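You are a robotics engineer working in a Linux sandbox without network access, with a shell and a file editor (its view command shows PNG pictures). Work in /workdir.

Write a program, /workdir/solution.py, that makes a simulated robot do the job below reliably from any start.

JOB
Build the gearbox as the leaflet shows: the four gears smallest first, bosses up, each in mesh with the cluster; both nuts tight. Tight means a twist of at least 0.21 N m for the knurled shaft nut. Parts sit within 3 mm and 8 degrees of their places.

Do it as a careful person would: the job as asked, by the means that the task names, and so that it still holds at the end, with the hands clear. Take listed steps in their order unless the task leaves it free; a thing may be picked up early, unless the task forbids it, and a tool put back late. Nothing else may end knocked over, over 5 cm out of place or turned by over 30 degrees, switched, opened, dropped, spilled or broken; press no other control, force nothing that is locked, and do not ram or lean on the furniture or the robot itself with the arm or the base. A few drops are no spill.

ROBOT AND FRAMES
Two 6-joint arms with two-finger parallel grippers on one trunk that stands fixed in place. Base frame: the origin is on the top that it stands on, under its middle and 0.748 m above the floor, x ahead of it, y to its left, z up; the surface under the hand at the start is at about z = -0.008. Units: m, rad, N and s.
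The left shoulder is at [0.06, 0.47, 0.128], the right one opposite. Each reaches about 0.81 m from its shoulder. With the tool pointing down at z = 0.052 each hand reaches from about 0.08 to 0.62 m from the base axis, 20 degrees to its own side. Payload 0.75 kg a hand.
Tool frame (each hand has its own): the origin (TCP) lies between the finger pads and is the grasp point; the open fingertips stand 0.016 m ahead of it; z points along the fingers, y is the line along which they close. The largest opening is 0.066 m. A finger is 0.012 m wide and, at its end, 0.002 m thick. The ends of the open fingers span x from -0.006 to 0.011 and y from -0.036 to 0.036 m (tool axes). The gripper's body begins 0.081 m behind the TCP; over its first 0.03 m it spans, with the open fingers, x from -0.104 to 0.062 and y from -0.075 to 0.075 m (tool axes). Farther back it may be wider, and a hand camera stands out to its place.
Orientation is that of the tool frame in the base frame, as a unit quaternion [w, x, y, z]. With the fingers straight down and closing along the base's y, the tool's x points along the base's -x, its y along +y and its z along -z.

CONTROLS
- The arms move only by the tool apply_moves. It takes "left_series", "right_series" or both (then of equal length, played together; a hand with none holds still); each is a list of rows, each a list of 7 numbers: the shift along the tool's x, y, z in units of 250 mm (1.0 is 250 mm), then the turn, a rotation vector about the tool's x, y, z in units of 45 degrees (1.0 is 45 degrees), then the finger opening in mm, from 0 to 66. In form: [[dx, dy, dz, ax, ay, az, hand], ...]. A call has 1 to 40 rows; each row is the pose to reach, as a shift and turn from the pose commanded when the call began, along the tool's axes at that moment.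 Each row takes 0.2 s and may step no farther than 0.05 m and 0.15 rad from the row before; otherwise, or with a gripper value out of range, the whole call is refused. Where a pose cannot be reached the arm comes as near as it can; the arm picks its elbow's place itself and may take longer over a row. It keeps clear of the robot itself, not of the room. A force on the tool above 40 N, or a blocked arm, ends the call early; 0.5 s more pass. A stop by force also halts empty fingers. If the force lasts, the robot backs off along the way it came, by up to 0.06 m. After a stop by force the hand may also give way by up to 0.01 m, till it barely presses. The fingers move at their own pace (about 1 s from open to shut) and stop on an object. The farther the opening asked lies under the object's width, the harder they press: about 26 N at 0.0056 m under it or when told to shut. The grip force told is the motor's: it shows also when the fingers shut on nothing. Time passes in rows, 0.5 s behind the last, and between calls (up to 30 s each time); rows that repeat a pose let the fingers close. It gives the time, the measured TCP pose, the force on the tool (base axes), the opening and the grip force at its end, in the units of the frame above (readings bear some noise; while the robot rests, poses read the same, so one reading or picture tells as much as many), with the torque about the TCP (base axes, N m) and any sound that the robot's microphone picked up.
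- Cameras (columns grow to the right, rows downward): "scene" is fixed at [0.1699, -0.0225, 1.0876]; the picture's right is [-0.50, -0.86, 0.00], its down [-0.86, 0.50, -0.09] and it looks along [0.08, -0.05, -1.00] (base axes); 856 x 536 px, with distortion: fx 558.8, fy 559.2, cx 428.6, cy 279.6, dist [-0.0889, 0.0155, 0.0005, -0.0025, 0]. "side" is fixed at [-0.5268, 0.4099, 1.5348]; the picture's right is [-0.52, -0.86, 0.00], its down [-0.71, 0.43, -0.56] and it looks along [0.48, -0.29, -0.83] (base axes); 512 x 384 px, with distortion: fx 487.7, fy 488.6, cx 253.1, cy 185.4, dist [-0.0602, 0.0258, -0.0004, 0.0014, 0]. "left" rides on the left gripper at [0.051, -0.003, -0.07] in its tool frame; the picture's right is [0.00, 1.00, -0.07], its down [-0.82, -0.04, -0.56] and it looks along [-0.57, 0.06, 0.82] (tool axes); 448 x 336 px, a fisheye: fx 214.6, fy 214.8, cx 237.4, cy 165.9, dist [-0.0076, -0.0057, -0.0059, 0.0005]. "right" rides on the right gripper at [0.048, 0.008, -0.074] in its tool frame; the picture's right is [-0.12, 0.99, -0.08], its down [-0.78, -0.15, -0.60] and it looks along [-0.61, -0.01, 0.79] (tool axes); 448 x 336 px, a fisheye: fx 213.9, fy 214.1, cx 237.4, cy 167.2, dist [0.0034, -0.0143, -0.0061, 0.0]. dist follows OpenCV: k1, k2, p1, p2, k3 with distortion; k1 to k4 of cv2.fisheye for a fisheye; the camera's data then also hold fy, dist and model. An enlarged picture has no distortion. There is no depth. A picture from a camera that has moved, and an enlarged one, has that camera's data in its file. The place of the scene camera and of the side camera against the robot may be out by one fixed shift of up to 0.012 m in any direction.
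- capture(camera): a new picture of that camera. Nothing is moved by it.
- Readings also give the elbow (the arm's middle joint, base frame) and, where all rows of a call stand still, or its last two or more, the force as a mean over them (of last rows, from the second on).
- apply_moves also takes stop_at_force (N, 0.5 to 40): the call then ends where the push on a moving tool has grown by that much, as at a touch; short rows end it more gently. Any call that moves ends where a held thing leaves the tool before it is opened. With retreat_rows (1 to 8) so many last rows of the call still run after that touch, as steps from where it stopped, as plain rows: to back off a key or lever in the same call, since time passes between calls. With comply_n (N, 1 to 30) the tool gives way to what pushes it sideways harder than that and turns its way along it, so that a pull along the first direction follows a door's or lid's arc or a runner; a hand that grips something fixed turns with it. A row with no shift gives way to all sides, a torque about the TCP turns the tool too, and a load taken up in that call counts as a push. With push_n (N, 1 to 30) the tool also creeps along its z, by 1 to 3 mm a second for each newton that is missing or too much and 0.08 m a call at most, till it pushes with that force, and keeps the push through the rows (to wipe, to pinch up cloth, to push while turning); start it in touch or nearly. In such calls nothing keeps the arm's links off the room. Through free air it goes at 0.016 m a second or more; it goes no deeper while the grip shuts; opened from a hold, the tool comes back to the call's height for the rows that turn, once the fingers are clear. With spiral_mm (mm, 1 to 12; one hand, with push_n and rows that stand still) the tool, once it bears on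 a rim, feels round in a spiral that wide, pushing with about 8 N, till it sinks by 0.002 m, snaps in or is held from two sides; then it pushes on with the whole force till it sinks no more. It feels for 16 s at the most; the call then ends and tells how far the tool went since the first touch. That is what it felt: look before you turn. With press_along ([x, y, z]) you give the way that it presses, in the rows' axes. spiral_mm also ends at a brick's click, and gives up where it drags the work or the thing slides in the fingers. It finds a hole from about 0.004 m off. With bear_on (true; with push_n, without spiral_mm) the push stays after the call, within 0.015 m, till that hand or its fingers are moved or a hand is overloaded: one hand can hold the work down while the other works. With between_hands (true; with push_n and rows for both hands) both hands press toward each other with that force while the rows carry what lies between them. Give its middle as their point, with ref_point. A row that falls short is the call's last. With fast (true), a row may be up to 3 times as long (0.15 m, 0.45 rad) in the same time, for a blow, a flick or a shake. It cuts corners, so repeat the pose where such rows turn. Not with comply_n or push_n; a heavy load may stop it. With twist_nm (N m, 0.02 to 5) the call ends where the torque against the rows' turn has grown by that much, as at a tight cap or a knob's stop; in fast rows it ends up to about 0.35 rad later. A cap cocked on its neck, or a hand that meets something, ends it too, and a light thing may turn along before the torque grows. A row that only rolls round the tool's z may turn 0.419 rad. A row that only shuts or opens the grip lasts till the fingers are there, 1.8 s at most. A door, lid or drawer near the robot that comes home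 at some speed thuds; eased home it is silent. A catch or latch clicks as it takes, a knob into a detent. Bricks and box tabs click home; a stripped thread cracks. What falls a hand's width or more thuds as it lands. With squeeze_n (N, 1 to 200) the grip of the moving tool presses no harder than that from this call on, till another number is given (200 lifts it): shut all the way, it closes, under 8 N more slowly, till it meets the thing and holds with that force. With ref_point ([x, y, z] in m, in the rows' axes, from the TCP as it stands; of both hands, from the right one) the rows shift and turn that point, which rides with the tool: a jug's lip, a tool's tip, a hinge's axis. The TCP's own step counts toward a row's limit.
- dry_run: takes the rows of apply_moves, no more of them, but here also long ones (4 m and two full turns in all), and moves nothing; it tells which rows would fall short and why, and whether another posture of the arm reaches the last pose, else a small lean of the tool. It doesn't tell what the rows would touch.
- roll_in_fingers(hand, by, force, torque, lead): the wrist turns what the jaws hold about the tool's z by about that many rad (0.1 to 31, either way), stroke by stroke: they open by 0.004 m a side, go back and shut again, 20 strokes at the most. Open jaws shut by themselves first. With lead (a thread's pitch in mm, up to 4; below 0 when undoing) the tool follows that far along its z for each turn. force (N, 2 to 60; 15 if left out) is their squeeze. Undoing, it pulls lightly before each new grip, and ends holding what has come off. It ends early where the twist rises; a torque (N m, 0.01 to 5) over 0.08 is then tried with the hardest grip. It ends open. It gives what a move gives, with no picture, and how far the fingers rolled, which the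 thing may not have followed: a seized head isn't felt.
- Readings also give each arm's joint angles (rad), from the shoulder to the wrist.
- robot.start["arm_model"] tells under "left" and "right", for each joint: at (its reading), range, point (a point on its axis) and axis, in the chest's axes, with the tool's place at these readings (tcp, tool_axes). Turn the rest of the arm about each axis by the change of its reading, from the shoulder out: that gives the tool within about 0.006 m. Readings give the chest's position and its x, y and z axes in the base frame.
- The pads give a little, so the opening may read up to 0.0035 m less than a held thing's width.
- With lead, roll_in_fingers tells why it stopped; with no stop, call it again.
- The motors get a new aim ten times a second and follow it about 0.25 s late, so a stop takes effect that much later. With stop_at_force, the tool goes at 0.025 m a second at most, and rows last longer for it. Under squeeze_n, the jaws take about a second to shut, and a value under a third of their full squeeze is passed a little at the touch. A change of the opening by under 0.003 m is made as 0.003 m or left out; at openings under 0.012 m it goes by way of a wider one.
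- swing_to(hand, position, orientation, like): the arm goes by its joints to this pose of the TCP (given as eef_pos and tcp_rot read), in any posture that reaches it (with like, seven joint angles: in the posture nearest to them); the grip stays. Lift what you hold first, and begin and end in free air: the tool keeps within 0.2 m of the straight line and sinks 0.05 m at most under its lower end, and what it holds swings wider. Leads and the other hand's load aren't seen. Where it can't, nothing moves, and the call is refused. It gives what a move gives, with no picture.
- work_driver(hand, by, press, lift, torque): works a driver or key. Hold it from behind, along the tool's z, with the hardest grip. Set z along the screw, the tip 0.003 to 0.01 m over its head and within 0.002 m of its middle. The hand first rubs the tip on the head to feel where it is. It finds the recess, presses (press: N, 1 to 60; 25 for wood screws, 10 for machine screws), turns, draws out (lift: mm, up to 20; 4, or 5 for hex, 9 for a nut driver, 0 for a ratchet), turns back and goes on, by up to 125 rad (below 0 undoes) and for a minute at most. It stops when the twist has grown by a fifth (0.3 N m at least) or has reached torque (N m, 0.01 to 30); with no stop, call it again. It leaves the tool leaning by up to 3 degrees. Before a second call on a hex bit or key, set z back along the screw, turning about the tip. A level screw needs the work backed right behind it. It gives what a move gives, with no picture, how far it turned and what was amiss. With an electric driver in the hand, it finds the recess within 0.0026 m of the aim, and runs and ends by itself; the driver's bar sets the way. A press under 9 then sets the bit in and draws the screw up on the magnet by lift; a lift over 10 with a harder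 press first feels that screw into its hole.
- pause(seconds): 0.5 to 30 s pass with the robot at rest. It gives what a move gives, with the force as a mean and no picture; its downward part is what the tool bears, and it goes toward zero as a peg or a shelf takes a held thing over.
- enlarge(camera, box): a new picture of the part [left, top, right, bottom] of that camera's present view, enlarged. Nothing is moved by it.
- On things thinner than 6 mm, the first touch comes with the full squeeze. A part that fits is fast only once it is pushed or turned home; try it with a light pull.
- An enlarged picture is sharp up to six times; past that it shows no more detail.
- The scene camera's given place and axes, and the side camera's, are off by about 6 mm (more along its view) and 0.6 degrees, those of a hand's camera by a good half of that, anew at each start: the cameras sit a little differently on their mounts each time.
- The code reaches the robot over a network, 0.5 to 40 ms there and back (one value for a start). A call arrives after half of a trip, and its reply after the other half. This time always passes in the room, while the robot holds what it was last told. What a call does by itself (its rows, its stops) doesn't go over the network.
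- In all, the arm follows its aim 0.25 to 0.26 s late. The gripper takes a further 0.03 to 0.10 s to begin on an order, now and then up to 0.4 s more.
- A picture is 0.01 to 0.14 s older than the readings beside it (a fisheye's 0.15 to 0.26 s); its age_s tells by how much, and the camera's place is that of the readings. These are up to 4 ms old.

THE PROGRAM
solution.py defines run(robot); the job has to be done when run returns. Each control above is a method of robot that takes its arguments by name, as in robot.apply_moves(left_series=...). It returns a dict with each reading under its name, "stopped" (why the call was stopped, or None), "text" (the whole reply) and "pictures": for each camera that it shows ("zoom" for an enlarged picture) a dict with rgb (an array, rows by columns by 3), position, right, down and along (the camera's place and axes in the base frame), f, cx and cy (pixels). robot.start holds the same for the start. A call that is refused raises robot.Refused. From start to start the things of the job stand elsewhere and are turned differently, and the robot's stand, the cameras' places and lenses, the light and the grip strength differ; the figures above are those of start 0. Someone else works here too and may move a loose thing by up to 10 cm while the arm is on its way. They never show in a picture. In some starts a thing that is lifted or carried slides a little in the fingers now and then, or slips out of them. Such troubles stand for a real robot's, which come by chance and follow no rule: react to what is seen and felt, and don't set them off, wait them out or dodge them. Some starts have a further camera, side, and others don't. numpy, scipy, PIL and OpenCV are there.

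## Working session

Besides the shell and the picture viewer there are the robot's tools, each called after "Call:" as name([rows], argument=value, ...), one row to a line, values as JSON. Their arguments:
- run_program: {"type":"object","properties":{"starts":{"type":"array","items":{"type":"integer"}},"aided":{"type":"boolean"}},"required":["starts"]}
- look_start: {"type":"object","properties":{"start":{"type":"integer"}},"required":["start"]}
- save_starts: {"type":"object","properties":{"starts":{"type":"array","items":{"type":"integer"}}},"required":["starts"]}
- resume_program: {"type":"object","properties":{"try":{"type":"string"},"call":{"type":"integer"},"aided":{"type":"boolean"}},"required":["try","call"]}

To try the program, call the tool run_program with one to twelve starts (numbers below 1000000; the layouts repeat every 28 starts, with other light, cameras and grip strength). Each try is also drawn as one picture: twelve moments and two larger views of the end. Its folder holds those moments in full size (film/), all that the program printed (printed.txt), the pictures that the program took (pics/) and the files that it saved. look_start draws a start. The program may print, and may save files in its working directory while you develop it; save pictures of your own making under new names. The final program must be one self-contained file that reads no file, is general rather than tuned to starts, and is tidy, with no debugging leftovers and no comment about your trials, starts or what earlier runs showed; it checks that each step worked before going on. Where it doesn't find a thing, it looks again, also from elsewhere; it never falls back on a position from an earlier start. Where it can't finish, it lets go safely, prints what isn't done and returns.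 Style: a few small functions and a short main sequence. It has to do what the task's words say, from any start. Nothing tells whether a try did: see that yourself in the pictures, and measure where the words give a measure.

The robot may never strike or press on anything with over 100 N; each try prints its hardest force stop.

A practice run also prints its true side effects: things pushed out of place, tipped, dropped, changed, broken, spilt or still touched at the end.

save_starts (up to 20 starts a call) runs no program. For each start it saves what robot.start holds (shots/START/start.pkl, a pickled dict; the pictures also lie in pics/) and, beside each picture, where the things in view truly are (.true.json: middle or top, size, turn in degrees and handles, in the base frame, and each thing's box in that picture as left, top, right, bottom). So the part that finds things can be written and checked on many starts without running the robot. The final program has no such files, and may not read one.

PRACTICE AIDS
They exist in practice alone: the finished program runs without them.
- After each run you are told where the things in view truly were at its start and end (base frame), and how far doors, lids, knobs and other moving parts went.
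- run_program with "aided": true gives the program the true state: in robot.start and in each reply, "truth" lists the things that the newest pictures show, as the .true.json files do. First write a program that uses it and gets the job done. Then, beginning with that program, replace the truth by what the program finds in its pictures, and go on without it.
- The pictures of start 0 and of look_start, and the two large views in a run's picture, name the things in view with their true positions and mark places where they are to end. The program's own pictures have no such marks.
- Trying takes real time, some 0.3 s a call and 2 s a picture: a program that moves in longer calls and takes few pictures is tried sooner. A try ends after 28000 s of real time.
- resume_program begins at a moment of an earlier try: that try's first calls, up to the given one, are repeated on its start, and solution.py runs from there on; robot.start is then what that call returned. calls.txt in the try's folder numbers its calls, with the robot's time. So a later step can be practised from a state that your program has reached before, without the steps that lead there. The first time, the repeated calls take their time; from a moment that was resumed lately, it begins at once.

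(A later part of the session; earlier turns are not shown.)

```bash
cd /workdir/dev && ls && cat build.sh && wc -l p*.py && diff -q p5_job.py v6/p5_job.py
```

```text
L
base_2.pkl
base_28.pkl
build.sh
e1.py
e2.py
e3.py
ed.py
exp1.py
exp10.py
exp11.py
exp12.py
exp13.py
exp14.py
exp2.py
exp3.py
exp4.py
exp5.py
exp6.py
exp7.py
exp8.py
exp9.py
h1.py
h2.py
kin0.py
lib.py
meas.py
meas2.py
meas3.py
mkplate.py
mont.py
o1.txt
o2.txt
old
p1_base.py
p2_arm.py
p3_sight.py
p4_plan.py
p5_job.py
pl
pm.py
pm2.py
pm3.py
pm4.py
pm5.py
pv.py
q1.py
q10.py
q11.py
q12.pkl
q12.py
q13.py
q14.py
q15.py
q16.py
q17.py
q18.py
q19.py
q2.py
q20.py
q21.py
q22.py
q23.py
q24.pkl
q24.py
q25.npy
q25.py
q26.py
q27.py
q28.py
q29.py
q3.py
q30.py
q31.py
q32.pkl
q32.py
q33.py
q34.py
q35.py
q36.py
q4.py
q5.py
q6.py
q7.py
q8.py
q9.py
rec.py
reg0.py
reg_0.pkl
reg_2.pkl
reg_5.pkl
resume.py
seqs.pkl
t1.py
t10.py
t11.py
t12.py
t13.py
t14.py
t15.py
t16.py
t2.py
t3.py
t4.py
t5.py
t6.py
t7.py
t8.py
t9.py
undef.py
util.py
v1
v2
v3
v4
v5
v6
v9.py
views_2.pkl
views_28.pkl
x1.py
#!/bin/bash
# build.sh [final]
cd /workdir/dev
if [ "$1" = final ]; then cat p1_base.py p2_arm.py p3_sight.py p4_plan.py p5_job.py | grep -v '#D$' > ../solution.py
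else cat p1_base.py p2_arm.py p3_sight.py p4_plan.py p5_job.py $1 rec.py > ../solution.py; fi
python -m py_compile ../solution.py && wc -l ../solution.py
  254 p1_base.py
  344 p2_arm.py
  249 p3_sight.py
  315 p4_plan.py
  541 p5_job.py
   21 pm.py
   29 pm2.py
   30 pm3.py
    5 pm4.py
    7 pm5.py
   14 pv.py
 1809 total
```

```bash
cd /workdir/dev && cat p1_base.py p2_arm.py
```

```text
"""Builds the gearbox of the leaflet with two soft arms.

The scene camera maps the bench. Each hand camera finds its own place against the wood grain of that map, which
calibrates the arms, and measures every part before it is gripped, in the fingers, and after it is let go.
Poses are 4 x 4 matrices in the base frame; lengths are in metres unless a table says millimetres.
"""
from contextlib import suppress
from copy import copy
from dataclasses import dataclass, replace
from itertools import product

import cv2
import numpy as np
from numpy.linalg import inv, norm
from scipy.spatial.transform import Rotation

MM, DEG = 0.001, np.pi / 180
UP = np.array([0.0, 0.0, 1.0])


class Setback(Exception):
    """A step did not work."""


# ---------------------------------------------------------------- geometry

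def frame(position=(0, 0, 0), turn=(0, 0, 0)):
    pose = np.eye(4)
    pose[:3, :3] = cv2.Rodrigues(np.array(turn, float))[0]
    pose[:3, 3] = position
    return pose


def twist(vector):
    return frame(vector[:3], vector[3:6])


def untwist(pose):
    return np.r_[pose[:3, 3], Rotation.from_matrix(pose[:3, :3]).as_rotvec()]


def from_axes(position, axes):
    return frame(position, Rotation.from_matrix(np.transpose(axes)).as_rotvec())


def apply(pose, points):
    return np.asarray(points) @ pose[:3, :3].T + pose[:3, 3]


def raised(pose, height):
    return frame(UP * height) @ pose


def gap(start, goal):
    """Shift and turn from one pose to another, in base axes."""
    return np.r_[goal[:3, 3] - start[:3, 3], untwist(goal @ inv(start))[3:]]


def heading(vector):
    return np.arctan2(vector[1], vector[0])


def level_way(angle):
    return np.array([np.cos(angle), np.sin(angle), 0])


def wrap(angle, period=2 * np.pi):
    return (angle + period / 2) % period - period / 2


def slopes(function, x, step=1e-6):
    """Value and numerical Jacobian."""
    value = function(x)
    return value, np.stack([(function(x + step * unit) - value) / step for unit in np.eye(len(x))], -1)


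def robust_fit(errors, spread, scales, x=None):
    """Minimises errors(x), rows of errors in sigmas, ignoring far-out rows; x is expected within spread of zero."""
    x = np.zeros(len(spread)) if x is None else x
    prior = np.asarray(spread) ** -2.0
    for scale in scales:
        error, jacobian = slopes(errors, x)
        weight = 1 / (1 + (error ** 2).sum(1) / scale ** 2)
        rows = (jacobian * weight[:, None, None]).reshape(-1, len(x))
        information = rows.T @ rows + np.diag(prior)
        x = x - np.linalg.solve(information, rows.T @ (error * weight[:, None]).ravel() + prior * x)
    return x


# ---------------------------------------------------------------- cameras and the map of the bench

def sample(image, pixels):
    pixels = np.clip(pixels, -1e4, 1e4).astype(np.float32)
    return cv2.remap(image, pixels[..., 0], pixels[..., 1], cv2.INTER_LINEAR, borderMode=cv2.BORDER_REPLICATE)


def blur(image, sigma):
    return cv2.GaussianBlur(image, (0, 0), sigma)


def level_grid(low, high, z, pitch):
    x, y = np.meshgrid(np.arange(low[0], high[0], pitch), np.arange(low[1], high[1], pitch), indexing='ij')
    return np.stack([x, y, np.full_like(x, z)], -1)


class View:
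    """A picture with its camera: a fisheye's, or an enlarged one, which has no distortion."""

    def __init__(self, picture):
        self.colour = picture['rgb'].astype(np.float32)
        self.focal = np.array([picture['f'], picture.get('fy', picture['f'])])
        self.centre, self.lens = np.array([picture['cx'], picture['cy']]), None
        if picture.get('model') == 'fisheye':  # its pixels count from their corners
            self.centre, self.lens = self.centre - 0.5, np.r_[picture['dist'][::-1], 1]
        self.pose = from_axes(picture['position'], [picture[axis] for axis in ('right', 'down', 'along')])

    @property
    def size(self):
        return np.array(self.colour.shape[1::-1])

    def project(self, points):
        local = apply(inv(self.pose), points)
        flat = local[..., :2] / np.maximum(local[..., 2:], 1e-6)
        if self.lens is not None:
            tangent = norm(flat, axis=-1, keepdims=True) + 1e-12
            angle = np.arctan(tangent)
            flat = flat / tangent * angle * np.polyval(self.lens, angle ** 2)
        return flat * self.focal + self.centre

    def margin(self, pixels):
        return np.minimum(pixels, self.size - 1 - pixels).min(-1)

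    def flatten(self, grid):
        """Logarithmic colours at a grid of points, and which of the points are in the picture."""
        pixels = self.project(grid)
        colour = sample(self.colour, pixels)
        return np.log(colour + 12), (self.margin(pixels) > 0) & colour.any(-1)


def stitch(tiles):
    """One view out of three by three enlargements."""
    whole, total = copy(tiles[4]), 0
    whole.centre = whole.centre + whole.size
    for tile in tiles:
        zoom = whole.focal / tile.focal
        weight = np.minimum(tile.margin(np.indices(tile.size).T), 40).astype(np.float32)[..., None]
        placing = np.c_[np.diag(zoom), whole.centre - zoom * tile.centre]
        total = total + cv2.warpAffine(np.dstack([tile.colour * weight, weight]), placing, 3 * whole.size)
    whole.colour = total[..., :3] / np.maximum(total[..., 3:], 1e-6)
    return whole


def grain(grey):
    return np.tanh((blur(grey, 1) - blur(grey, 4)) / 0.05)


def meet_level(origin, rays, z):
    return origin + rays * ((z - origin[2]) / rays[..., 2])[..., None]


@dataclass
class Matches:
    """Patches of the bench: rays in a hand camera, places on the map, and weights across and along the grain."""
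    rays: np.ndarray
    places: np.ndarray
    weights: np.ndarray

    def errors(self, camera, remap=lambda places: places):
        places = remap(self.places)
        seen = meet_level(camera[:3, 3], self.rays @ camera[:3, :3].T, places[:, 2])
        return np.einsum('nij,nj->ni', self.weights, (seen - places)[:, :2])

    def agreeing(self, camera):
        good = norm(self.errors(camera), axis=1) < 3
        return Matches(self.rays[good], self.places[good], self.weights[good])


def match_patch(area, patch):
    """Shift of a patch from the middle of an area, in cells, and its weight; None without a clear match."""
    score = cv2.matchTemplate(area, patch, cv2.TM_CCOEFF_NORMED).astype(float)
    i, j = np.unravel_index(score.argmax(), score.shape)
    if score[i, j] < 0.6 or min(i, j) == 0 or max(i, j) == len(score) - 1:
        return None
    s = score[i - 1:i + 2, j - 1:j + 2]
    skew = (s[0, 2] + s[2, 0] - s[0, 0] - s[2, 2]) / 4
    bend, axes = np.linalg.eigh([[2 * s[1, 1] - s[0, 1] - s[2, 1], skew], [skew, 2 * s[1, 1] - s[1, 0] - s[1, 2]]])
    bend = np.maximum(bend, 1e-4)
    fine = axes @ np.clip(axes.T @ [s[2, 1] - s[0, 1], s[1, 2] - s[1, 0]] / (2 * bend), -1, 1)
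    sigma = np.sqrt((1.01 - s[1, 1]) / (30 * bend) + 0.2 ** 2)
    return fine + [i, j] - len(score) // 2, axes.T / sigma[:, None]


class Bench:
    """The bench top as the scene camera shows it, on a map with cells of a millimetre."""
    LOW, HIGH, PATCH = (-0.12, -0.8), (0.72, 0.7), 22

    def __init__(self, robot):
        self.robot, self.z, self.correction = robot, 0.0, np.eye(4)

    def photograph(self):
        size = np.array(self.robot.start['pictures']['scene']['rgb'].shape[1::-1])
        corners = [size * 5 // 16 * step for step in product(range(3), repeat=2)]
        boxes = [np.r_[corner, corner + size * 3 // 8].tolist() for corner in corners]
        self.view = stitch([View(self.robot.enlarge(camera='scene', box=box)['pictures']['zoom']) for box in boxes])
        self.draw(self.correction)

    def draw(self, correction):
        self.view.pose = self.view.pose @ correction
        self.grid = level_grid(self.LOW, self.HIGH, self.z, MM)
        self.colour, self.seen = self.view.flatten(self.grid)
        grey = self.colour.mean(2)
        self.grain = {cell: grain(blur(grey, 0.5 * cell)[::cell, ::cell]) for cell in (1, 2, 3)}

    def correct(self, correction, z):
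        self.correction, self.z = self.correction @ correction, z
        self.draw(correction)

    def remapped(self, places, correction, z):
        """Where places of the map would lie with a corrected scene camera and bench height."""
        better = self.view.pose @ correction
        return meet_level(better[:3, 3], apply(inv(self.view.pose), places) @ better[:3, :3].T, z)

    def match(self, view, cell, reach):
        n, eye = self.PATCH, view.pose[:3, 3]
        span = 1.8 * (eye[2] - self.z)
        first = np.maximum((eye[:2] - span - self.LOW) / (cell * MM), 0).astype(int)
        window = tuple(slice(i, i + int(2 * span / (cell * MM))) for i in first)
        grid, area = self.grid[::cell, ::cell][window], np.pad(self.grain[cell][window], reach)
        colour, seen = view.flatten(grid)
        picture, usable = grain(colour.mean(2)), seen & self.seen[::cell, ::cell][window]
        found = []
        for i, j in product(*(range(0, size - n, n * 2 // 3) for size in usable.shape)):
            if usable[i:i + n, j:j + n].all():
                hit = match_patch(area[i:i + n + 2 * reach, j:j + n + 2 * reach], picture[i:i + n, j:j + n])
                if hit:
                    middle = (grid[i, j] + grid[i + n - 1, j + n - 1]) / 2
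                    found.append((middle, middle + np.r_[hit[0] * cell * MM, 0], hit[1] / (cell * MM)))
        if len(found) < 5:
            return None
        middles, places, weights = map(np.array, zip(*found))
        return Matches(apply(inv(view.pose), middles), places, weights)

    def locate(self, view, rounds):
        """Corrects a hand view's pose against the map. Returns the agreeing patches, or None if too few agree."""
        guess, spread = view.pose, np.r_[[0.3 * MM] * 3, [0.1 * DEG] * 3] * np.prod(rounds[0])
        for cell, reach in rounds:
            matches = self.match(view, cell, reach)
            if not matches:
                return None
            change = robust_fit(lambda x: matches.errors(guess @ twist(x)), spread,
                                (4 * reach, 2 * reach, reach, 3, 2, 2), untwist(inv(guess) @ view.pose))
            view.pose = guess @ twist(change)
        good = matches.agreeing(view.pose)
        return good if len(good.rays) > max(25, 0.55 * len(matches.rays)) else None


# ---------------------------------------------------------------- the arms

FINGERTIP = 16 * MM
WIDE_OPEN = 66 * MM
WRIST = 0.2
TRAVEL_HEIGHT = 0.185
NEAR_FOOT, NEAR_TRUNK = 0.23, 0.15
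TURNING_CIRCLE = 0.19


def pointing_down(position, yaw, tilt=0.0):
    """Tool pose with the camera behind the fingers as seen along yaw; the fingers lean forward by tilt."""
    return frame(position, UP * yaw) @ frame(turn=(0, np.pi - tilt, 0))


def yaw_of(tool):
    return heading(tool[:3, 1]) - np.pi / 2


def hand_points(opening):
    """Corners of the fingers, the rail, its bracket, the camera and the motor, in the tool frame."""
    fingers = [(x, side * (opening / MM / 2 + y), 16 - 97 * t) for t in np.linspace(0, 1, 7) for side in (-1, 1)
               for x in (-2 - 22 * t, 8 + 35 * t) for y in (0, 2 + 40 * t)]
    rail = product((-35, 0, 35), range(-80, 81, 20), [-81])
    bracket = product((-104, -80, -56), (-25, 0, 25), [-81])
    camera = product((35, 50, 65), (-18, 0, 18), [-60])
    motor = product((-35, 45), (-40, -20, 0, 20, 40), (-105, -130))
    return np.array([*fingers, *rail, *bracket, *camera, *motor]) * MM


def to_trunk(points):
    """How near points come to the trunk, a pole that leans back above its foot."""
    x, y, z = points.T
    return np.hypot(x + 0.4 * np.maximum(0, z - 0.1), y).min() - 35 * MM


def off_the_trunk(pose):
    """The pose, moved ahead as far as the hand needs to pass the trunk."""
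    while to_trunk(apply(pose, hand_points(WIDE_OPEN))) < 10 * MM:
        pose = frame((5 * MM, 0, 0)) @ pose
    return pose


class Arm:
    """One arm. Its poses are true ones: the readings, corrected by the calibration."""
    JOINTS = [0, 1, 3, 4, 5, 6]
    FRICTION = np.array([2.6, 4.5, 6.5, 2, 3, 2.3]) * 1e-3
    FRICTION_PER_LEVER, SAG_PER_LEVER = np.array([[0, 32, 0, 0, 0, 0], [0, 50, 16, 0, 0, 0]]) * 1e-3
    FLAWS = np.r_[[2 * DEG] * 6, [1 * DEG] * 6, [3 * MM] * 3, [0.4 * DEG] * 3]

    def __init__(self, robot, side, bench):
        self.robot, self.side, self.bench = robot, side, bench
        start, model = robot.start, robot.start['arm_model'][side]
        chest = from_axes(start['chest position'], start['chest axes'])
        self.points = apply(chest, model['point'])[self.JOINTS]
        axes = np.array(model['axis'])[self.JOINTS] @ chest[:3, :3].T
        self.axes = axes / norm(axes, axis=1, keepdims=True)
        self.zero, self.limits = np.array(model['at'])[self.JOINTS], np.array(model['range'])[self.JOINTS]
        self.zero_tool = chest @ from_axes(model['tcp'], model['tool_axes'])
        self.shoulder, self.outward = self.points[1], np.sign(self.points[1, 1])
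        self.length = norm(self.points[2] - self.shoulder) + norm(self.points[4] - self.points[2])
        self.flaws, self.slack = np.zeros(len(self.FLAWS)), np.zeros(6)
        self.opening, self.hanging, self.parked, self.other = WIDE_OPEN, 0.0, False, None
        self.note(start)
        self.camera = View(start['pictures'][side])
        self.bracket = inv(self.chain(self.joints)[0]) @ self.camera.pose

    def chain(self, joints):
        """Tool pose and Jacobian."""
        pose, points, axes = np.eye(4), [], []
        for point, axis, angle in zip(self.points, self.axes, joints - self.zero):
            points.append(apply(pose, point))
            axes.append(pose[:3, :3] @ axis)
            pose = pose @ frame(point, axis * angle) @ frame(-point)
        pose = pose @ self.zero_tool
        return pose, np.c_[np.cross(axes, pose[:3, 3] - points), axes].T

    def bent(self, joints, flaws):
        """True joint angles: each is off by a constant and gives under the hand's weight."""
        return joints + flaws[:6] + flaws[6:12] * self.chain(joints)[1][2]

    def camera_at(self, joints, flaws):
        return self.chain(self.bent(joints, flaws))[0] @ self.bracket @ twist(flaws[12:])

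    def solve(self, pose, joints):
        for _ in range(6):
            reached, jacobian = self.chain(joints)
            change = np.linalg.solve(jacobian.T @ jacobian + 1e-5 * np.eye(6), jacobian.T @ gap(reached, pose))
            joints = joints + change / max(1, norm(change) / 0.4)
        return joints

    @property
    def pose(self):
        return self.chain(self.bent(self.joints, self.flaws))[0]

    @property
    def rolled(self):
        """The last joint's angle about the tool's z."""
        return self.joints[5] * np.sign(self.axes[5] @ self.zero_tool[:3, 2])

    @property
    def holding(self):
        return self.opening == 0 and self.width > 4 * MM

    def note(self, reply):
        joints = np.array(reply[f'{self.side}_joint angles'])[self.JOINTS]
        pose, jacobian = self.chain(joints)
        self.joints = joints + np.linalg.pinv(jacobian[:3]) @ (reply[f'{self.side}_eef_pos'] - pose[:3, 3])
        self.width = reply[f'{self.side}_gripper_width']

    def series(self, rows):
        """Shifts and turns from the commanded pose, at the present opening, as the robot takes them."""
        units = [0.25] * 3 + [np.pi / 4] * 3
        return {f'{self.side}_series': [[*(row / units).tolist(), float(self.opening / MM)] for row in rows]}

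    def play(self, rows, **options):
        """Returns why the robot stopped or fell short, if it did."""
        reply = self.robot.apply_moves(**self.series(rows), **options)
        self.note(reply)
        if reply['stopped']:
            self.slack = np.divide(*self.sag_and_friction(self.joints))
        if "the robot's body" in reply['text']:
            away = -15 * MM * self.to_own_body(self.pose) @ self.pose[:3, :3]
            self.note(self.robot.apply_moves(**self.series([np.r_[away, 0, 0, 0]] * 2)))
        return reply['stopped'] or ('a pose is out of reach' if 'out of reach' in reply['text'] else '')

    def sag_and_friction(self, joints):
        lever = -self.chain(joints)[1][2]
        return self.SAG_PER_LEVER * lever, self.FRICTION + self.FRICTION_PER_LEVER * abs(lever)

    def commands(self, path):
        """For the present pose and each true pose of a path: the pose to command, the joint readings and the slack.

        slack is how far each joint's command leads it, in units of what friction holds back; only a touch takes it past 1.
        """
        joints, slack = self.bent(self.joints, self.flaws), self.slack
        offset, steps = self.joints - joints, []
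        for pose in [None] + path:
            if pose is not None:
                before, joints = joints, self.solve(pose, joints)
                slack = np.clip(np.clip(slack, -1, 1) + (joints - before) / 0.0025, -1, 1)
            sag, friction = self.sag_and_friction(joints)
            steps.append((self.chain(joints + offset + friction * slack - sag)[0], joints + offset, slack))
        return map(list, zip(*steps))

    def follow(self, path, touching=False):
        poses, joints, slacks = self.commands(path)
        poses, self.parked = through(poses + poses[-1:], 0.048, 0.14), False
        for first in range(0, len(poses) - 1, 40):
            stopped = self.play([untwist(inv(poses[first]) @ pose) for pose in poses[first + 1:first + 41]])
            if stopped and touching and 'left the tool' not in stopped:
                return
            if stopped:
                raise Setback(stopped)
        missed = (joints[-1] - self.joints) / self.sag_and_friction(self.joints)[1]
        stuck = abs(self.joints - joints[0]) < 0.003
        self.slack = slacks[-1] + missed if touching else np.clip(slacks[-1] + missed * stuck, -1, 1)

    def move(self, *goals, stride=0.015, touching=False):
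        self.follow(through([self.pose, *goals], stride)[1:], touching)

    def descend(self, goal, tolerance, point=(0, 0, FINGERTIP)):
        """Comes down to a pose, anew until a point that rides with the tool is about as near to its goal as asked."""
        stretch = self.stretch(goal)
        for attempt in range(10):
            if attempt:
                self.move(raised(goal, 8 * MM))
            self.move(goal, stride=0.01 * stretch)
            miss, allowance = apply(goal, point) - apply(self.pose, point), attempt ** 2 / 50 * MM
            log('   descend', attempt, miss * 1e3)  #D
            if miss[2] < -np.interp(stretch, (0.8, 0.92), (6, 10)) * MM:
                break
            if norm(miss[:2]) < tolerance + allowance and abs(miss[2]) < 2.5 * MM + 2 * allowance:
                return
        raise Setback('the hand does not get there')

    def roll(self, angle, stride=0.4, **options):
        """Turns the last joint alone. Returns why it stopped."""
        angles = np.linspace(0, angle, int(abs(angle) / stride) + 2)[1:]
        return self.play(np.outer(angles, np.eye(6)[5]), **options)

    def stretch(self, pose):
        return norm(apply(pose, (0, 0, -WRIST)) - self.shoulder) / self.length

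    def wrist_bend(self, pose):
        way = apply(pose, (0, 0, -WRIST)) - self.shoulder
        slope = np.arcsin(way[2] / norm(way)) - np.arccos(min(1, self.stretch(pose)))
        return np.arccos((level_way(heading(way)) * np.cos(slope) + UP * np.sin(slope)) @ pose[:3, 2])

    def above(self, pose, height):
        """The pose raised; a hand that leans in towards the arm's own foot is drawn back along its fingers."""
        inward = (self.shoulder - pose[:3, 3]) * [1, 1, 0]
        leaning_in = norm(inward) < NEAR_FOOT and pose[:3, 2] @ inward > 0
        return frame(height * (pose[:3, 2] / pose[2, 2] if leaning_in else UP)) @ pose

    def lifted(self, pose):
        """The pose at a height that clears the work, drawn in or out as far as reach and the leaflet ask."""
        pose = self.above(pose, max(0, self.bench.z + TRAVEL_HEIGHT + self.hanging - pose[2, 3]))
        inward = (self.shoulder - pose[:3, 3]) * [1, 1, 0]
        while norm(inward) > TURNING_CIRCLE and (self.stretch(pose) > 0.96 or self.wrist_bend(pose) > 2.1
                                                 or pose[0, 3] > 0.44):
            pose, inward = frame(inward * 0.01) @ pose, inward * 0.99
        return off_the_trunk(frame(inward * min(0, 1 - TURNING_CIRCLE / norm(inward))) @ pose)

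    def route(self, goal):
        """Poses that lead up, across, in front of the shoulder and the trunk, and down to a pose in free air."""
        start, end = self.lifted(self.pose), self.lifted(goal)
        bearings = [heading(pose[:3, 3] - self.shoulder) for pose in (start, end)]
        yaws = [bearing + wrap(yaw_of(pose) - bearing) for pose, bearing in zip((start, end), bearings)]
        across = line(start, end, 0.04, spin=yaws[1] - yaws[0])
        for pose in across[:-1]:
            beside = pose[1, 3] - self.shoulder[1]
            if abs(beside) < TURNING_CIRCLE:
                pose[0, 3] = max(pose[0, 3], self.shoulder[0] + np.sqrt(TURNING_CIRCLE ** 2 - beside ** 2))
        return [*line(self.pose, start, 0.03), start, *map(off_the_trunk, across), end, *line(end, goal, 0.03)]

    def to_own_body(self, pose):
        """The level direction to the arm's own foot or to the trunk; zero where neither is near."""
        for post, near in ((self.shoulder, NEAR_FOOT), (0, NEAR_TRUNK)):
            way = (post - pose[:3, 3]) * [1, 1, 0]
            if norm(way) < near:
                return way / norm(way)
        return np.zeros(3)

    def clears_itself(self, goal, margin):
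        """Whether the hand gets to a pose, and by a margin farther, without meeting the robot's own body."""
        inward = self.to_own_body(goal)
        if not inward.any():
            return True
        (now, *poses), _, _ = self.commands(self.route(frame(margin * (inward - UP / 2)) @ goal))
        rows = [untwist(inv(now) @ poses[index]) for index in np.linspace(0, len(poses) - 1, 12).astype(int)]
        return 'fall short' not in self.robot.dry_run(**self.series(rows))['text']

    def travel(self, goal):
        self.other.park()
        self.follow(self.route(goal))

    def park(self):
        """Swings out of the other arm's way and out of the scene camera's view of the work."""
        if not self.parked:
            place = self.shoulder + [0.06, 0.27 * self.outward, 0.19]
            self.follow(self.route(pointing_down(place, 75 * DEG * self.outward)))
            self.parked = True

    def grip(self, opening, squeeze=200):
        self.opening = opening
        self.play(np.zeros((2, 6)), squeeze_n=squeeze)

    def view_of(self, picture):
        view = View(picture)
        self.joints = self.solve(view.pose @ inv(self.bracket), self.joints)
        view.pose = self.camera_at(self.joints, self.flaws)
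        return view

    def settle(self):
        self.note(self.robot.pause(seconds=0.6))

    def picture(self):
        self.settle()
        return self.view_of(self.robot.capture(camera=self.side)['pictures'][self.side])

    def close_up(self, place, radius):
        """An enlarged picture of what lies within a radius of a place."""
        self.settle()
        self.camera.pose = self.camera_at(self.joints, self.flaws)
        half = self.camera.focal * np.arctan(radius / norm(place - self.camera.pose[:3, 3]))
        middle = np.clip(self.camera.project(place), half, self.camera.size - half)
        box = np.clip([middle - half, middle + half], 0, self.camera.size).astype(int).ravel().tolist()
        return self.view_of(self.robot.enlarge(camera=self.side, box=box)['pictures']['zoom'])


def line(start, goal, stride, turn=0.11, spin=0.0):
    """Poses along a straight line; spin is a turn about the upright that is to be made that way round."""
    way = np.r_[gap(start, goal)[:3], gap(start, frame(turn=-UP * spin) @ goal)[3:]]
    count = int(max(norm(way[:3]) / stride, (norm(way[3:]) + abs(spin)) / turn)) + 1
    upright = frame(-start[:3, 3]) @ start
    return [frame(start[:3, 3] + way[:3] * t, UP * spin * t) @ frame(turn=way[3:] * t) @ upright
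            for t in np.arange(1, count + 1) / count]


def through(corners, stride, turn=0.11):
    return corners[:1] + [pose for start, goal in zip(corners, corners[1:]) for pose in line(start, goal, stride, turn)]


def nearest(arms, place):
    return min(arms, key=lambda arm: norm(arm.shoulder - place))


# ---------------------------------------------------------------- calibration

# x, distance from the middle line, z, turn from the arm's own bearing and tilt (degrees)
CALIBRATION_POSES = [(0.30, 0.30, 0.22, 0, 0), (0.34, 0.16, 0.21, -60, 0), (0.29, 0.05, 0.21, 0, 22),
                     (0.21, 0.15, 0.21, 70, 0), (0.22, 0.26, 0.19, 0, -18), (0.34, 0.28, 0.19, 75, 20),
                     (0.36, 0.38, 0.20, -70, 15)]
FIRST_FIX = ((3, 18), (3, 8), (2, 4), (1, 3), (1, 2))


def fit_flaws(bench, arms, sightings):
    """Fits the scene camera's pose, the bench's height and both arms' flaws to the hand cameras' sightings."""
    solvers = [np.linalg.pinv(slopes(lambda x: matches.errors(view.pose @ twist(x)).ravel(), np.zeros(6))[1])
               for _, _, view, matches in sightings]
    noise = np.r_[[0.3 * MM] * 3, [0.07 * DEG] * 3]

    def errors(x):
        flaws = dict(zip(arms, np.split(x[7:], len(arms))))
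        return np.array([solver @ matches.errors(arm.camera_at(joints, flaws[arm]),
                                                 lambda places: bench.remapped(places, twist(x), bench.z + x[6])).ravel()
                         for (arm, joints, _, matches), solver in zip(sightings, solvers)]) / noise

    spread = np.r_[[8 * MM] * 3, [0.7 * DEG] * 3, 8 * MM, np.tile(Arm.FLAWS, len(arms))]
    x = robust_fit(errors, spread, (1000, 100, 10, 4, 3))
    misfits = norm(errors(x), axis=1)
    for arm, flaws in zip(arms, np.split(x[7:], len(arms))):
        arm.flaws = flaws
    bench.correct(twist(x), bench.z + x[6])
    log('calibration', misfits, [len(s[3].rays) for s in sightings], bench.z)  #D
    return misfits


def calibrate(bench, arms):
    shots = []
    for arm in arms:
        for x, y, z, turn, tilt in CALIBRATION_POSES:
            place = np.array([x, y * arm.outward, z])
            arm.travel(pointing_down(place, heading(place - arm.shoulder) + turn * DEG * arm.outward, tilt * DEG))
            view = arm.picture()
            shots.append((arm, arm.joints, view))
        arm.park()
    for rounds in (FIRST_FIX, FIRST_FIX[1:], FIRST_FIX[2:], FIRST_FIX[3:]):
        sightings = []
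        for arm, joints, view in shots:
            view.pose = arm.camera_at(joints, arm.flaws)
            matches = bench.locate(view, rounds)
            if matches:
                sightings.append((arm, joints, view, matches))
        if len(sightings) < 3:
            raise Setback('the hand cameras do not recognise the bench')
        misfits = fit_flaws(bench, arms, sightings)
    bench.wood = np.concatenate([sighting[3].places for sighting in sightings])
    for arm in arms:
        if sum(sighting[0] is arm and misfit < 8 for sighting, misfit in zip(sightings, misfits)) < 4:
            raise Setback(f'the {arm.side} arm could not be calibrated')
```

```bash
cd /workdir/dev && cat p3_sight.py
```

```text
# ---------------------------------------------------------------- shapes, and how they are found in pictures

def loop(z, radius, straight=(0, 0), middle=(0, 0)):
    """The short edges, as pairs of points, that make up a level circle or a box with rounded corners."""
    angles = (np.arange(97) + 0.5) * np.pi / 48
    way = np.c_[np.cos(angles), np.sin(angles)]
    corners = np.c_[way * radius + np.sign(way) * straight + middle, np.full(97, z)]
    length = np.r_[0, np.cumsum(norm(np.diff(corners, axis=0), axis=1))]
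    marks = np.linspace(0, length[-1], int(length[-1] / 2) + 40)
    points = np.transpose([np.interp(marks, length, column) for column in corners.T])
    return np.stack([points[:-1], points[1:]], 1)


def flanks(z, count, radius):
    """The edges of a ring of teeth where they cross the pitch circle."""
    angles = (np.arange(2 * count) + 0.5) * np.pi / count
    way = np.c_[np.cos(angles), np.sin(angles), 0 * angles]
    return np.stack([way * (radius - 0.5), way * (radius + 0.5)], 1) + UP * z


@dataclass(eq=False)
class Shape:
    """A kind of thing, in millimetres at the kit's nominal size, about the middle of its underside."""
    loops: list
    radius: float
    height: float
    width: float = 0       # where the fingers hold it
    tips: float = 0        # and how high their tips then are
    teeth: tuple = ()      # height, count, pitch radius
    feet: tuple = ()       # lower edges of its walls, running with the outside on their right
    round: bool = True
    drums: tuple = ()      # for a part that can fall over: bottom, top, bore and radius of each step
    slant: float = 0       # by how much it has fallen over

    @property
    def small(self):
        """Small parts are plain rings, which can be taken for each other or for a gear's boss."""
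        return self.radius < 19

    @property
    def bossed(self):
        return self.loops is BOSS

    def standing(self):
        return self

    def seen_from(self, view, pose, unit):
        """The shape with those of its lower edges that face the camera."""
        eye = apply(inv(pose), view.pose[:3, 3]) / unit
        facing = [foot[np.cross(eye - foot[:, 0], foot[:, 1] - foot[:, 0])[:, 2] > 0] for foot in self.feet]
        return replace(self, loops=self.loops + facing, feet=())

    def plain(self):
        """The shape for slanting views, in which a gear's boss is a surer mark than its teeth."""
        return replace(self, teeth=(), radius=20) if self.bossed else self

    def edges(self, unit):
        return np.concatenate(self.loops + ([flanks(*self.teeth)] if self.teeth else [])) * unit


class Fallen(Shape):
    """A part that has fallen over towards +x, about the place of its support that lies under its grip."""

    def __init__(self, upright, slant):
        self.rims = np.concatenate([loop(z, radius) for drum in upright.drums for z in drum[:2] for radius in drum[2:]])
        fall = frame(turn=(0, slant, 0)) @ frame(-UP * (upright.tips + 5))
        points = apply(fall, self.rims[:, 0])
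        low, high = points.min(0), points.max(0)
        self.upright, self.fall, self.middle = upright, raised(fall, -low[2]), (low + high) * [0.5, 0, 0]
        super().__init__([], abs(points[:, :2]).max(), high[2] - low[2], upright.width, min(-low[2] - 5, 7),
                         round=slant == np.pi, slant=slant)

    def standing(self):
        return self.upright

    def seen_from(self, view, pose, unit):
        """Its outline, cast along the line of sight on the level of its middle."""
        eye = apply(inv(pose), view.pose[:3, 3]) / unit
        sight = eye - self.middle - UP * self.height / 2
        towards, drums = sight @ self.fall[:3, :3] / norm(sight), self.upright.drums
        side = level_way(heading(towards) + np.pi / 2)
        walls = [side * flank + np.outer([z, z + 1], UP) for bottom, top, _, radius in drums
                 for flank in (-radius, radius) for z in np.arange(bottom, top - 0.9)]
        edges = np.concatenate([self.rims, walls])
        along, rays = edges[:, 1] - edges[:, 0], edges[:, :1] + np.outer(np.arange(1, self.upright.height), towards)
        hidden, off_axis = abs(along @ towards) > 0.8 * norm(along, axis=1), norm(rays[..., :2], axis=2)
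        for bottom, top, _, radius in drums:
            hidden |= ((bottom < rays[..., 2]) & (rays[..., 2] < top) & (off_axis < radius - 0.1)).any(1)
        outline = meet_level(eye, apply(self.fall, edges[~hidden]) - eye, self.height / 2)
        return Shape([outline.round(3)], self.radius, self.height, round=self.round)


def ring(bore, radius, height, tips, *feet, drums=()):
    return Shape([loop(height, bore), loop(height, radius)], radius, height, 2 * radius, tips, feet=feet, drums=drums)


def gear(count):
    return Shape(BOSS, count + 2, 18, 38.4, 10, (8.5, count, count))


BOSS_RING, NUT_HUB = 13.1, 10
BOSS = [loop(17.7, 9.95), loop(18.2, BOSS_RING), loop(18.2, 16.85), loop(17.7, 18.8)]
WASHER = ring(6.1, 14, 3, -7, loop(0.3, 14), loop(0.3, 6.1)[:, ::-1])
SHIM = ring(10.3, 18, 3, -7, loop(0.3, 18), loop(0.3, 10.3)[:, ::-1])
COLLAR = ring(9.85, 13.5, 14, 2, loop(0.6, 13.5), drums=[(0, 14, 9.85, 13.5)])
NUT = ring(5.3, 13.8, 14, 2, loop(2.5, 13.8), drums=[(0, 2.5, 5.3, NUT_HUB), (2.5, 14, 5.3, 13.8)])
CLUSTER = Shape([loop(86, 5.9), loop(86, 8.2)], 44, 86, 18.3, 77, (7.3, 55, 42.6))
BRIDGE = Shape([loop(12, 1, (47, 15)), loop(12, 5.9, middle=(30, 0)), loop(12, 5.9, middle=(-30, 0))],
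               51, 12, 32, 2, feet=(loop(0, 1, (47, 15)),), round=False)
THIN, THICK = 30, -30
HOLDER_TOP, SHOULDER, THREAD_TOP, STUD_TOP = 36, 111.5, 132, 136.7
STUDS = [loop(STUD_TOP, 4.05, middle=(shaft, 0)) for shaft in (THIN, THICK)]
SHAFTS = Shape(STUDS + [loop(108.5, 9.5, middle=(THICK, 0)), loop(SHOULDER, 7.6, middle=(THICK, 0))], 40, STUD_TOP)
PLATE = Shape([loop(10, 1, (118.5, 68), (-2.2, 0)), loop(21, 30.5, (53, 24), (-2, 0))], 141, 22, round=False)
BOLTS = [loop(11.9, 8.4, middle=bolt) for bolt in product((-108.4, 104.5), (-56.25, 56.25))]
LANDMARKS = np.concatenate(PLATE.loops[:1] + BOLTS + STUDS)


def edge_field(colour):
    """Each cell's edge direction as a complex number with the angle doubled, so that light and dark may swap."""
    smooth = blur(colour, 0.7)
    slope = (cv2.Sobel(smooth, -1, 0, 1) + 1j * cv2.Sobel(smooth, -1, 1, 0)) / 8
    strength = np.sqrt((abs(slope) ** 2).mean(2)) + 1e-6
    return (slope ** 2).mean(2) / (strength * (strength + 0.04))


def correlate(field, cells, weights):
    """For each cell of a field, the weighted mean of the field at the given offsets from it."""
    half = int(abs(cells).max()) + 2
    kernel = np.zeros((2 * half + 1,) * 2, np.float32)
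    for corner in product((0, 1), repeat=2):
        near = np.floor(cells).astype(int) + corner
        np.add.at(kernel, tuple((near + half).T), weights * np.prod(1 - abs(near - cells), 1) / len(cells))
    return cv2.filter2D(field.astype(np.float32), -1, kernel, borderType=cv2.BORDER_CONSTANT)


@dataclass
class Sighting:
    score: float
    pose: np.ndarray
    eye: np.ndarray
    shape: Shape


def best_of(sightings):
    return max(sightings, key=lambda sighting: sighting.score)


class Search:
    """How well a shape would fit a view at each place near the origin of a plane, standing on that plane."""

    def __init__(self, view, shape, unit, plane, reach, pitch, yaws=(0,)):
        self.view, self.shape, self.unit, self.plane, self.pitch = view, shape, unit, plane, pitch
        half = np.ceil((np.ones(2) * reach + shape.radius * unit) / pitch + 2) * pitch
        self.places = level_grid(-half, half, 0, pitch)
        self.score, self.yaw = self.match_loops(shape.loops or shape.seen_from(view, plane, unit).loops, yaws)
        if shape.teeth:
            wave = self.match_teeth(*shape.teeth)
            self.score, self.yaw = 0.5 * self.score + 0.8 * abs(wave), np.angle(wave) / shape.teeth[1]
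        self.score[(abs(self.places[..., :2]) > reach).any(-1)] = 0

    def level(self, z):
        return self.view.flatten(apply(self.plane, self.places + UP * z * self.unit))

    def match_loops(self, loops, yaws):
        edges, levels = np.concatenate(loops), []
        for z in np.unique(edges[:, 0, 2]):
            colour, seen = self.level(z)
            levels.append((edge_field(colour) * seen, edges[edges[:, 0, 2] == z] @ [1, 1j, 0]))
        best, best_yaw = -1, 0
        for yaw in yaws:
            score = 0
            for field, ends in levels:
                ends = ends * np.exp(1j * yaw) * self.unit / self.pitch
                middles, normals = ends.mean(1), -np.exp(2j * np.angle(ends[:, 1] - ends[:, 0])) * len(ends) / len(edges)
                cells = np.c_[middles.real, middles.imag]
                score = score + correlate(field.real, cells, normals.real) + correlate(field.imag, cells, normals.imag)
            best, best_yaw = np.maximum(score, best), np.where(score > best, yaw, best_yaw)
        return best, best_yaw

    def match_teeth(self, z, count, radius):
        colour, seen = self.level(z)
        grey = colour.mean(2)
        stripes = np.tanh((grey - blur(grey, 2 * MM / self.pitch)) / 0.08) * seen
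        angles = np.arange(12 * count) * np.pi / (6 * count)
        cells = np.c_[np.cos(angles), np.sin(angles)] * radius * self.unit / self.pitch
        return correlate(stripes, cells, np.cos(count * angles)) + 1j * correlate(stripes, cells, np.sin(count * angles))

    def apart(self, pose, height):
        """For each place, how far the shape's top would be seen from the top of a thing of that pose and height."""
        eye, top = apply(inv(self.plane), [self.view.pose[:3, 3], apply(pose, UP * height * self.unit)])
        return norm((self.places - meet_level(eye, top - eye, self.shape.height * self.unit))[..., :2], axis=-1)

    def best(self, weight=1.0):
        score = self.score * weight
        cell = np.unravel_index(score.argmax(), score.shape)
        pose = self.plane @ frame(self.places[cell], UP * self.yaw[cell])
        return Sighting(score[cell], pose, self.view.pose[:3, 3], self.shape)


def search_together(views, *arguments):
    """A search in which several views have to agree."""
    searches = [Search(view, *arguments) for view in views]
    searches[0].score = np.mean([search.score for search in searches], axis=0)
    return searches[0]


def ring_shows(view, unit, pose, radius, reach):
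    """How clearly a circle shows about a place within reach of a pose's origin."""
    return Search(view, Shape([loop(0, radius)], radius + 1, 0), unit, pose, reach, reach / 4).best().score


def hub_shows(view, unit, pose):
    """Whether a nut has the hub of its underside on top; a reflection on its face would show beside the hub too."""
    rim, face = (ring_shows(view, unit, raised(pose, 13.5 * unit), radius, 1.1 * MM) for radius in (NUT_HUB, 7.8))
    log('  hub', f'{rim:.2f} {face:.2f}')  #D
    return rim - face / 2 > 0.24


def trace(view, edges, reach):
    """Looks across each edge for its image. Returns the pixels found, and normals as long as each find is sure."""
    ends = view.project(edges)
    middles, along = ends.mean(1), ends[:, 1] - ends[:, 0]
    normals = along[:, ::-1] * [1, -1] / norm(along, axis=1, keepdims=True)
    offsets = np.arange(-2 * reach, 2 * reach + 0.1, 0.2)
    profiles = sample(blur(view.colour, 0.6), middles[:, None] + normals[:, None] * offsets[:, None])
    slope = norm(np.gradient(cv2.GaussianBlur(profiles, (15, 1), 2.5), 0.2, axis=1), axis=2)
    peak = np.pad((slope[:, 1:-1] > slope[:, :-2]) & (slope[:, 1:-1] >= slope[:, 2:]), ((0, 0), (1, 1)))
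    sureness = peak * slope / (slope + 12) * np.exp(-0.5 * (offsets / reach) ** 2) * (view.margin(middles) > 2)[:, None]
    return middles + normals * offsets[sureness.argmax(1), None], normals * sureness.max(1)[:, None]


def fit_edges(views, edges, guess, spread, start=None):
    """Fits a thing's edges to views. spread: how far its pose, in its own axes, and its size may be off the guess."""
    def placed(x, points):
        return apply(guess @ twist(x), points * (1 + x[6]))

    def errors(x):
        points = placed(x, edges.mean(1))
        return np.concatenate([((view.project(points) - pixels) * normals).sum(1)
                               for view, (pixels, normals) in zip(views, traces)])[:, None] / 0.5

    x = np.r_[untwist(inv(guess) @ (guess if start is None else start)), 0]
    for reach in (4, 3, 2, 1.5, 1.5):
        traces = [trace(view, placed(x, edges), reach) for view in views]
        x = robust_fit(errors, np.array(spread) + 1e-6, (reach, reach * 0.7), x)
    return guess @ twist(x), 1 + x[6]
```

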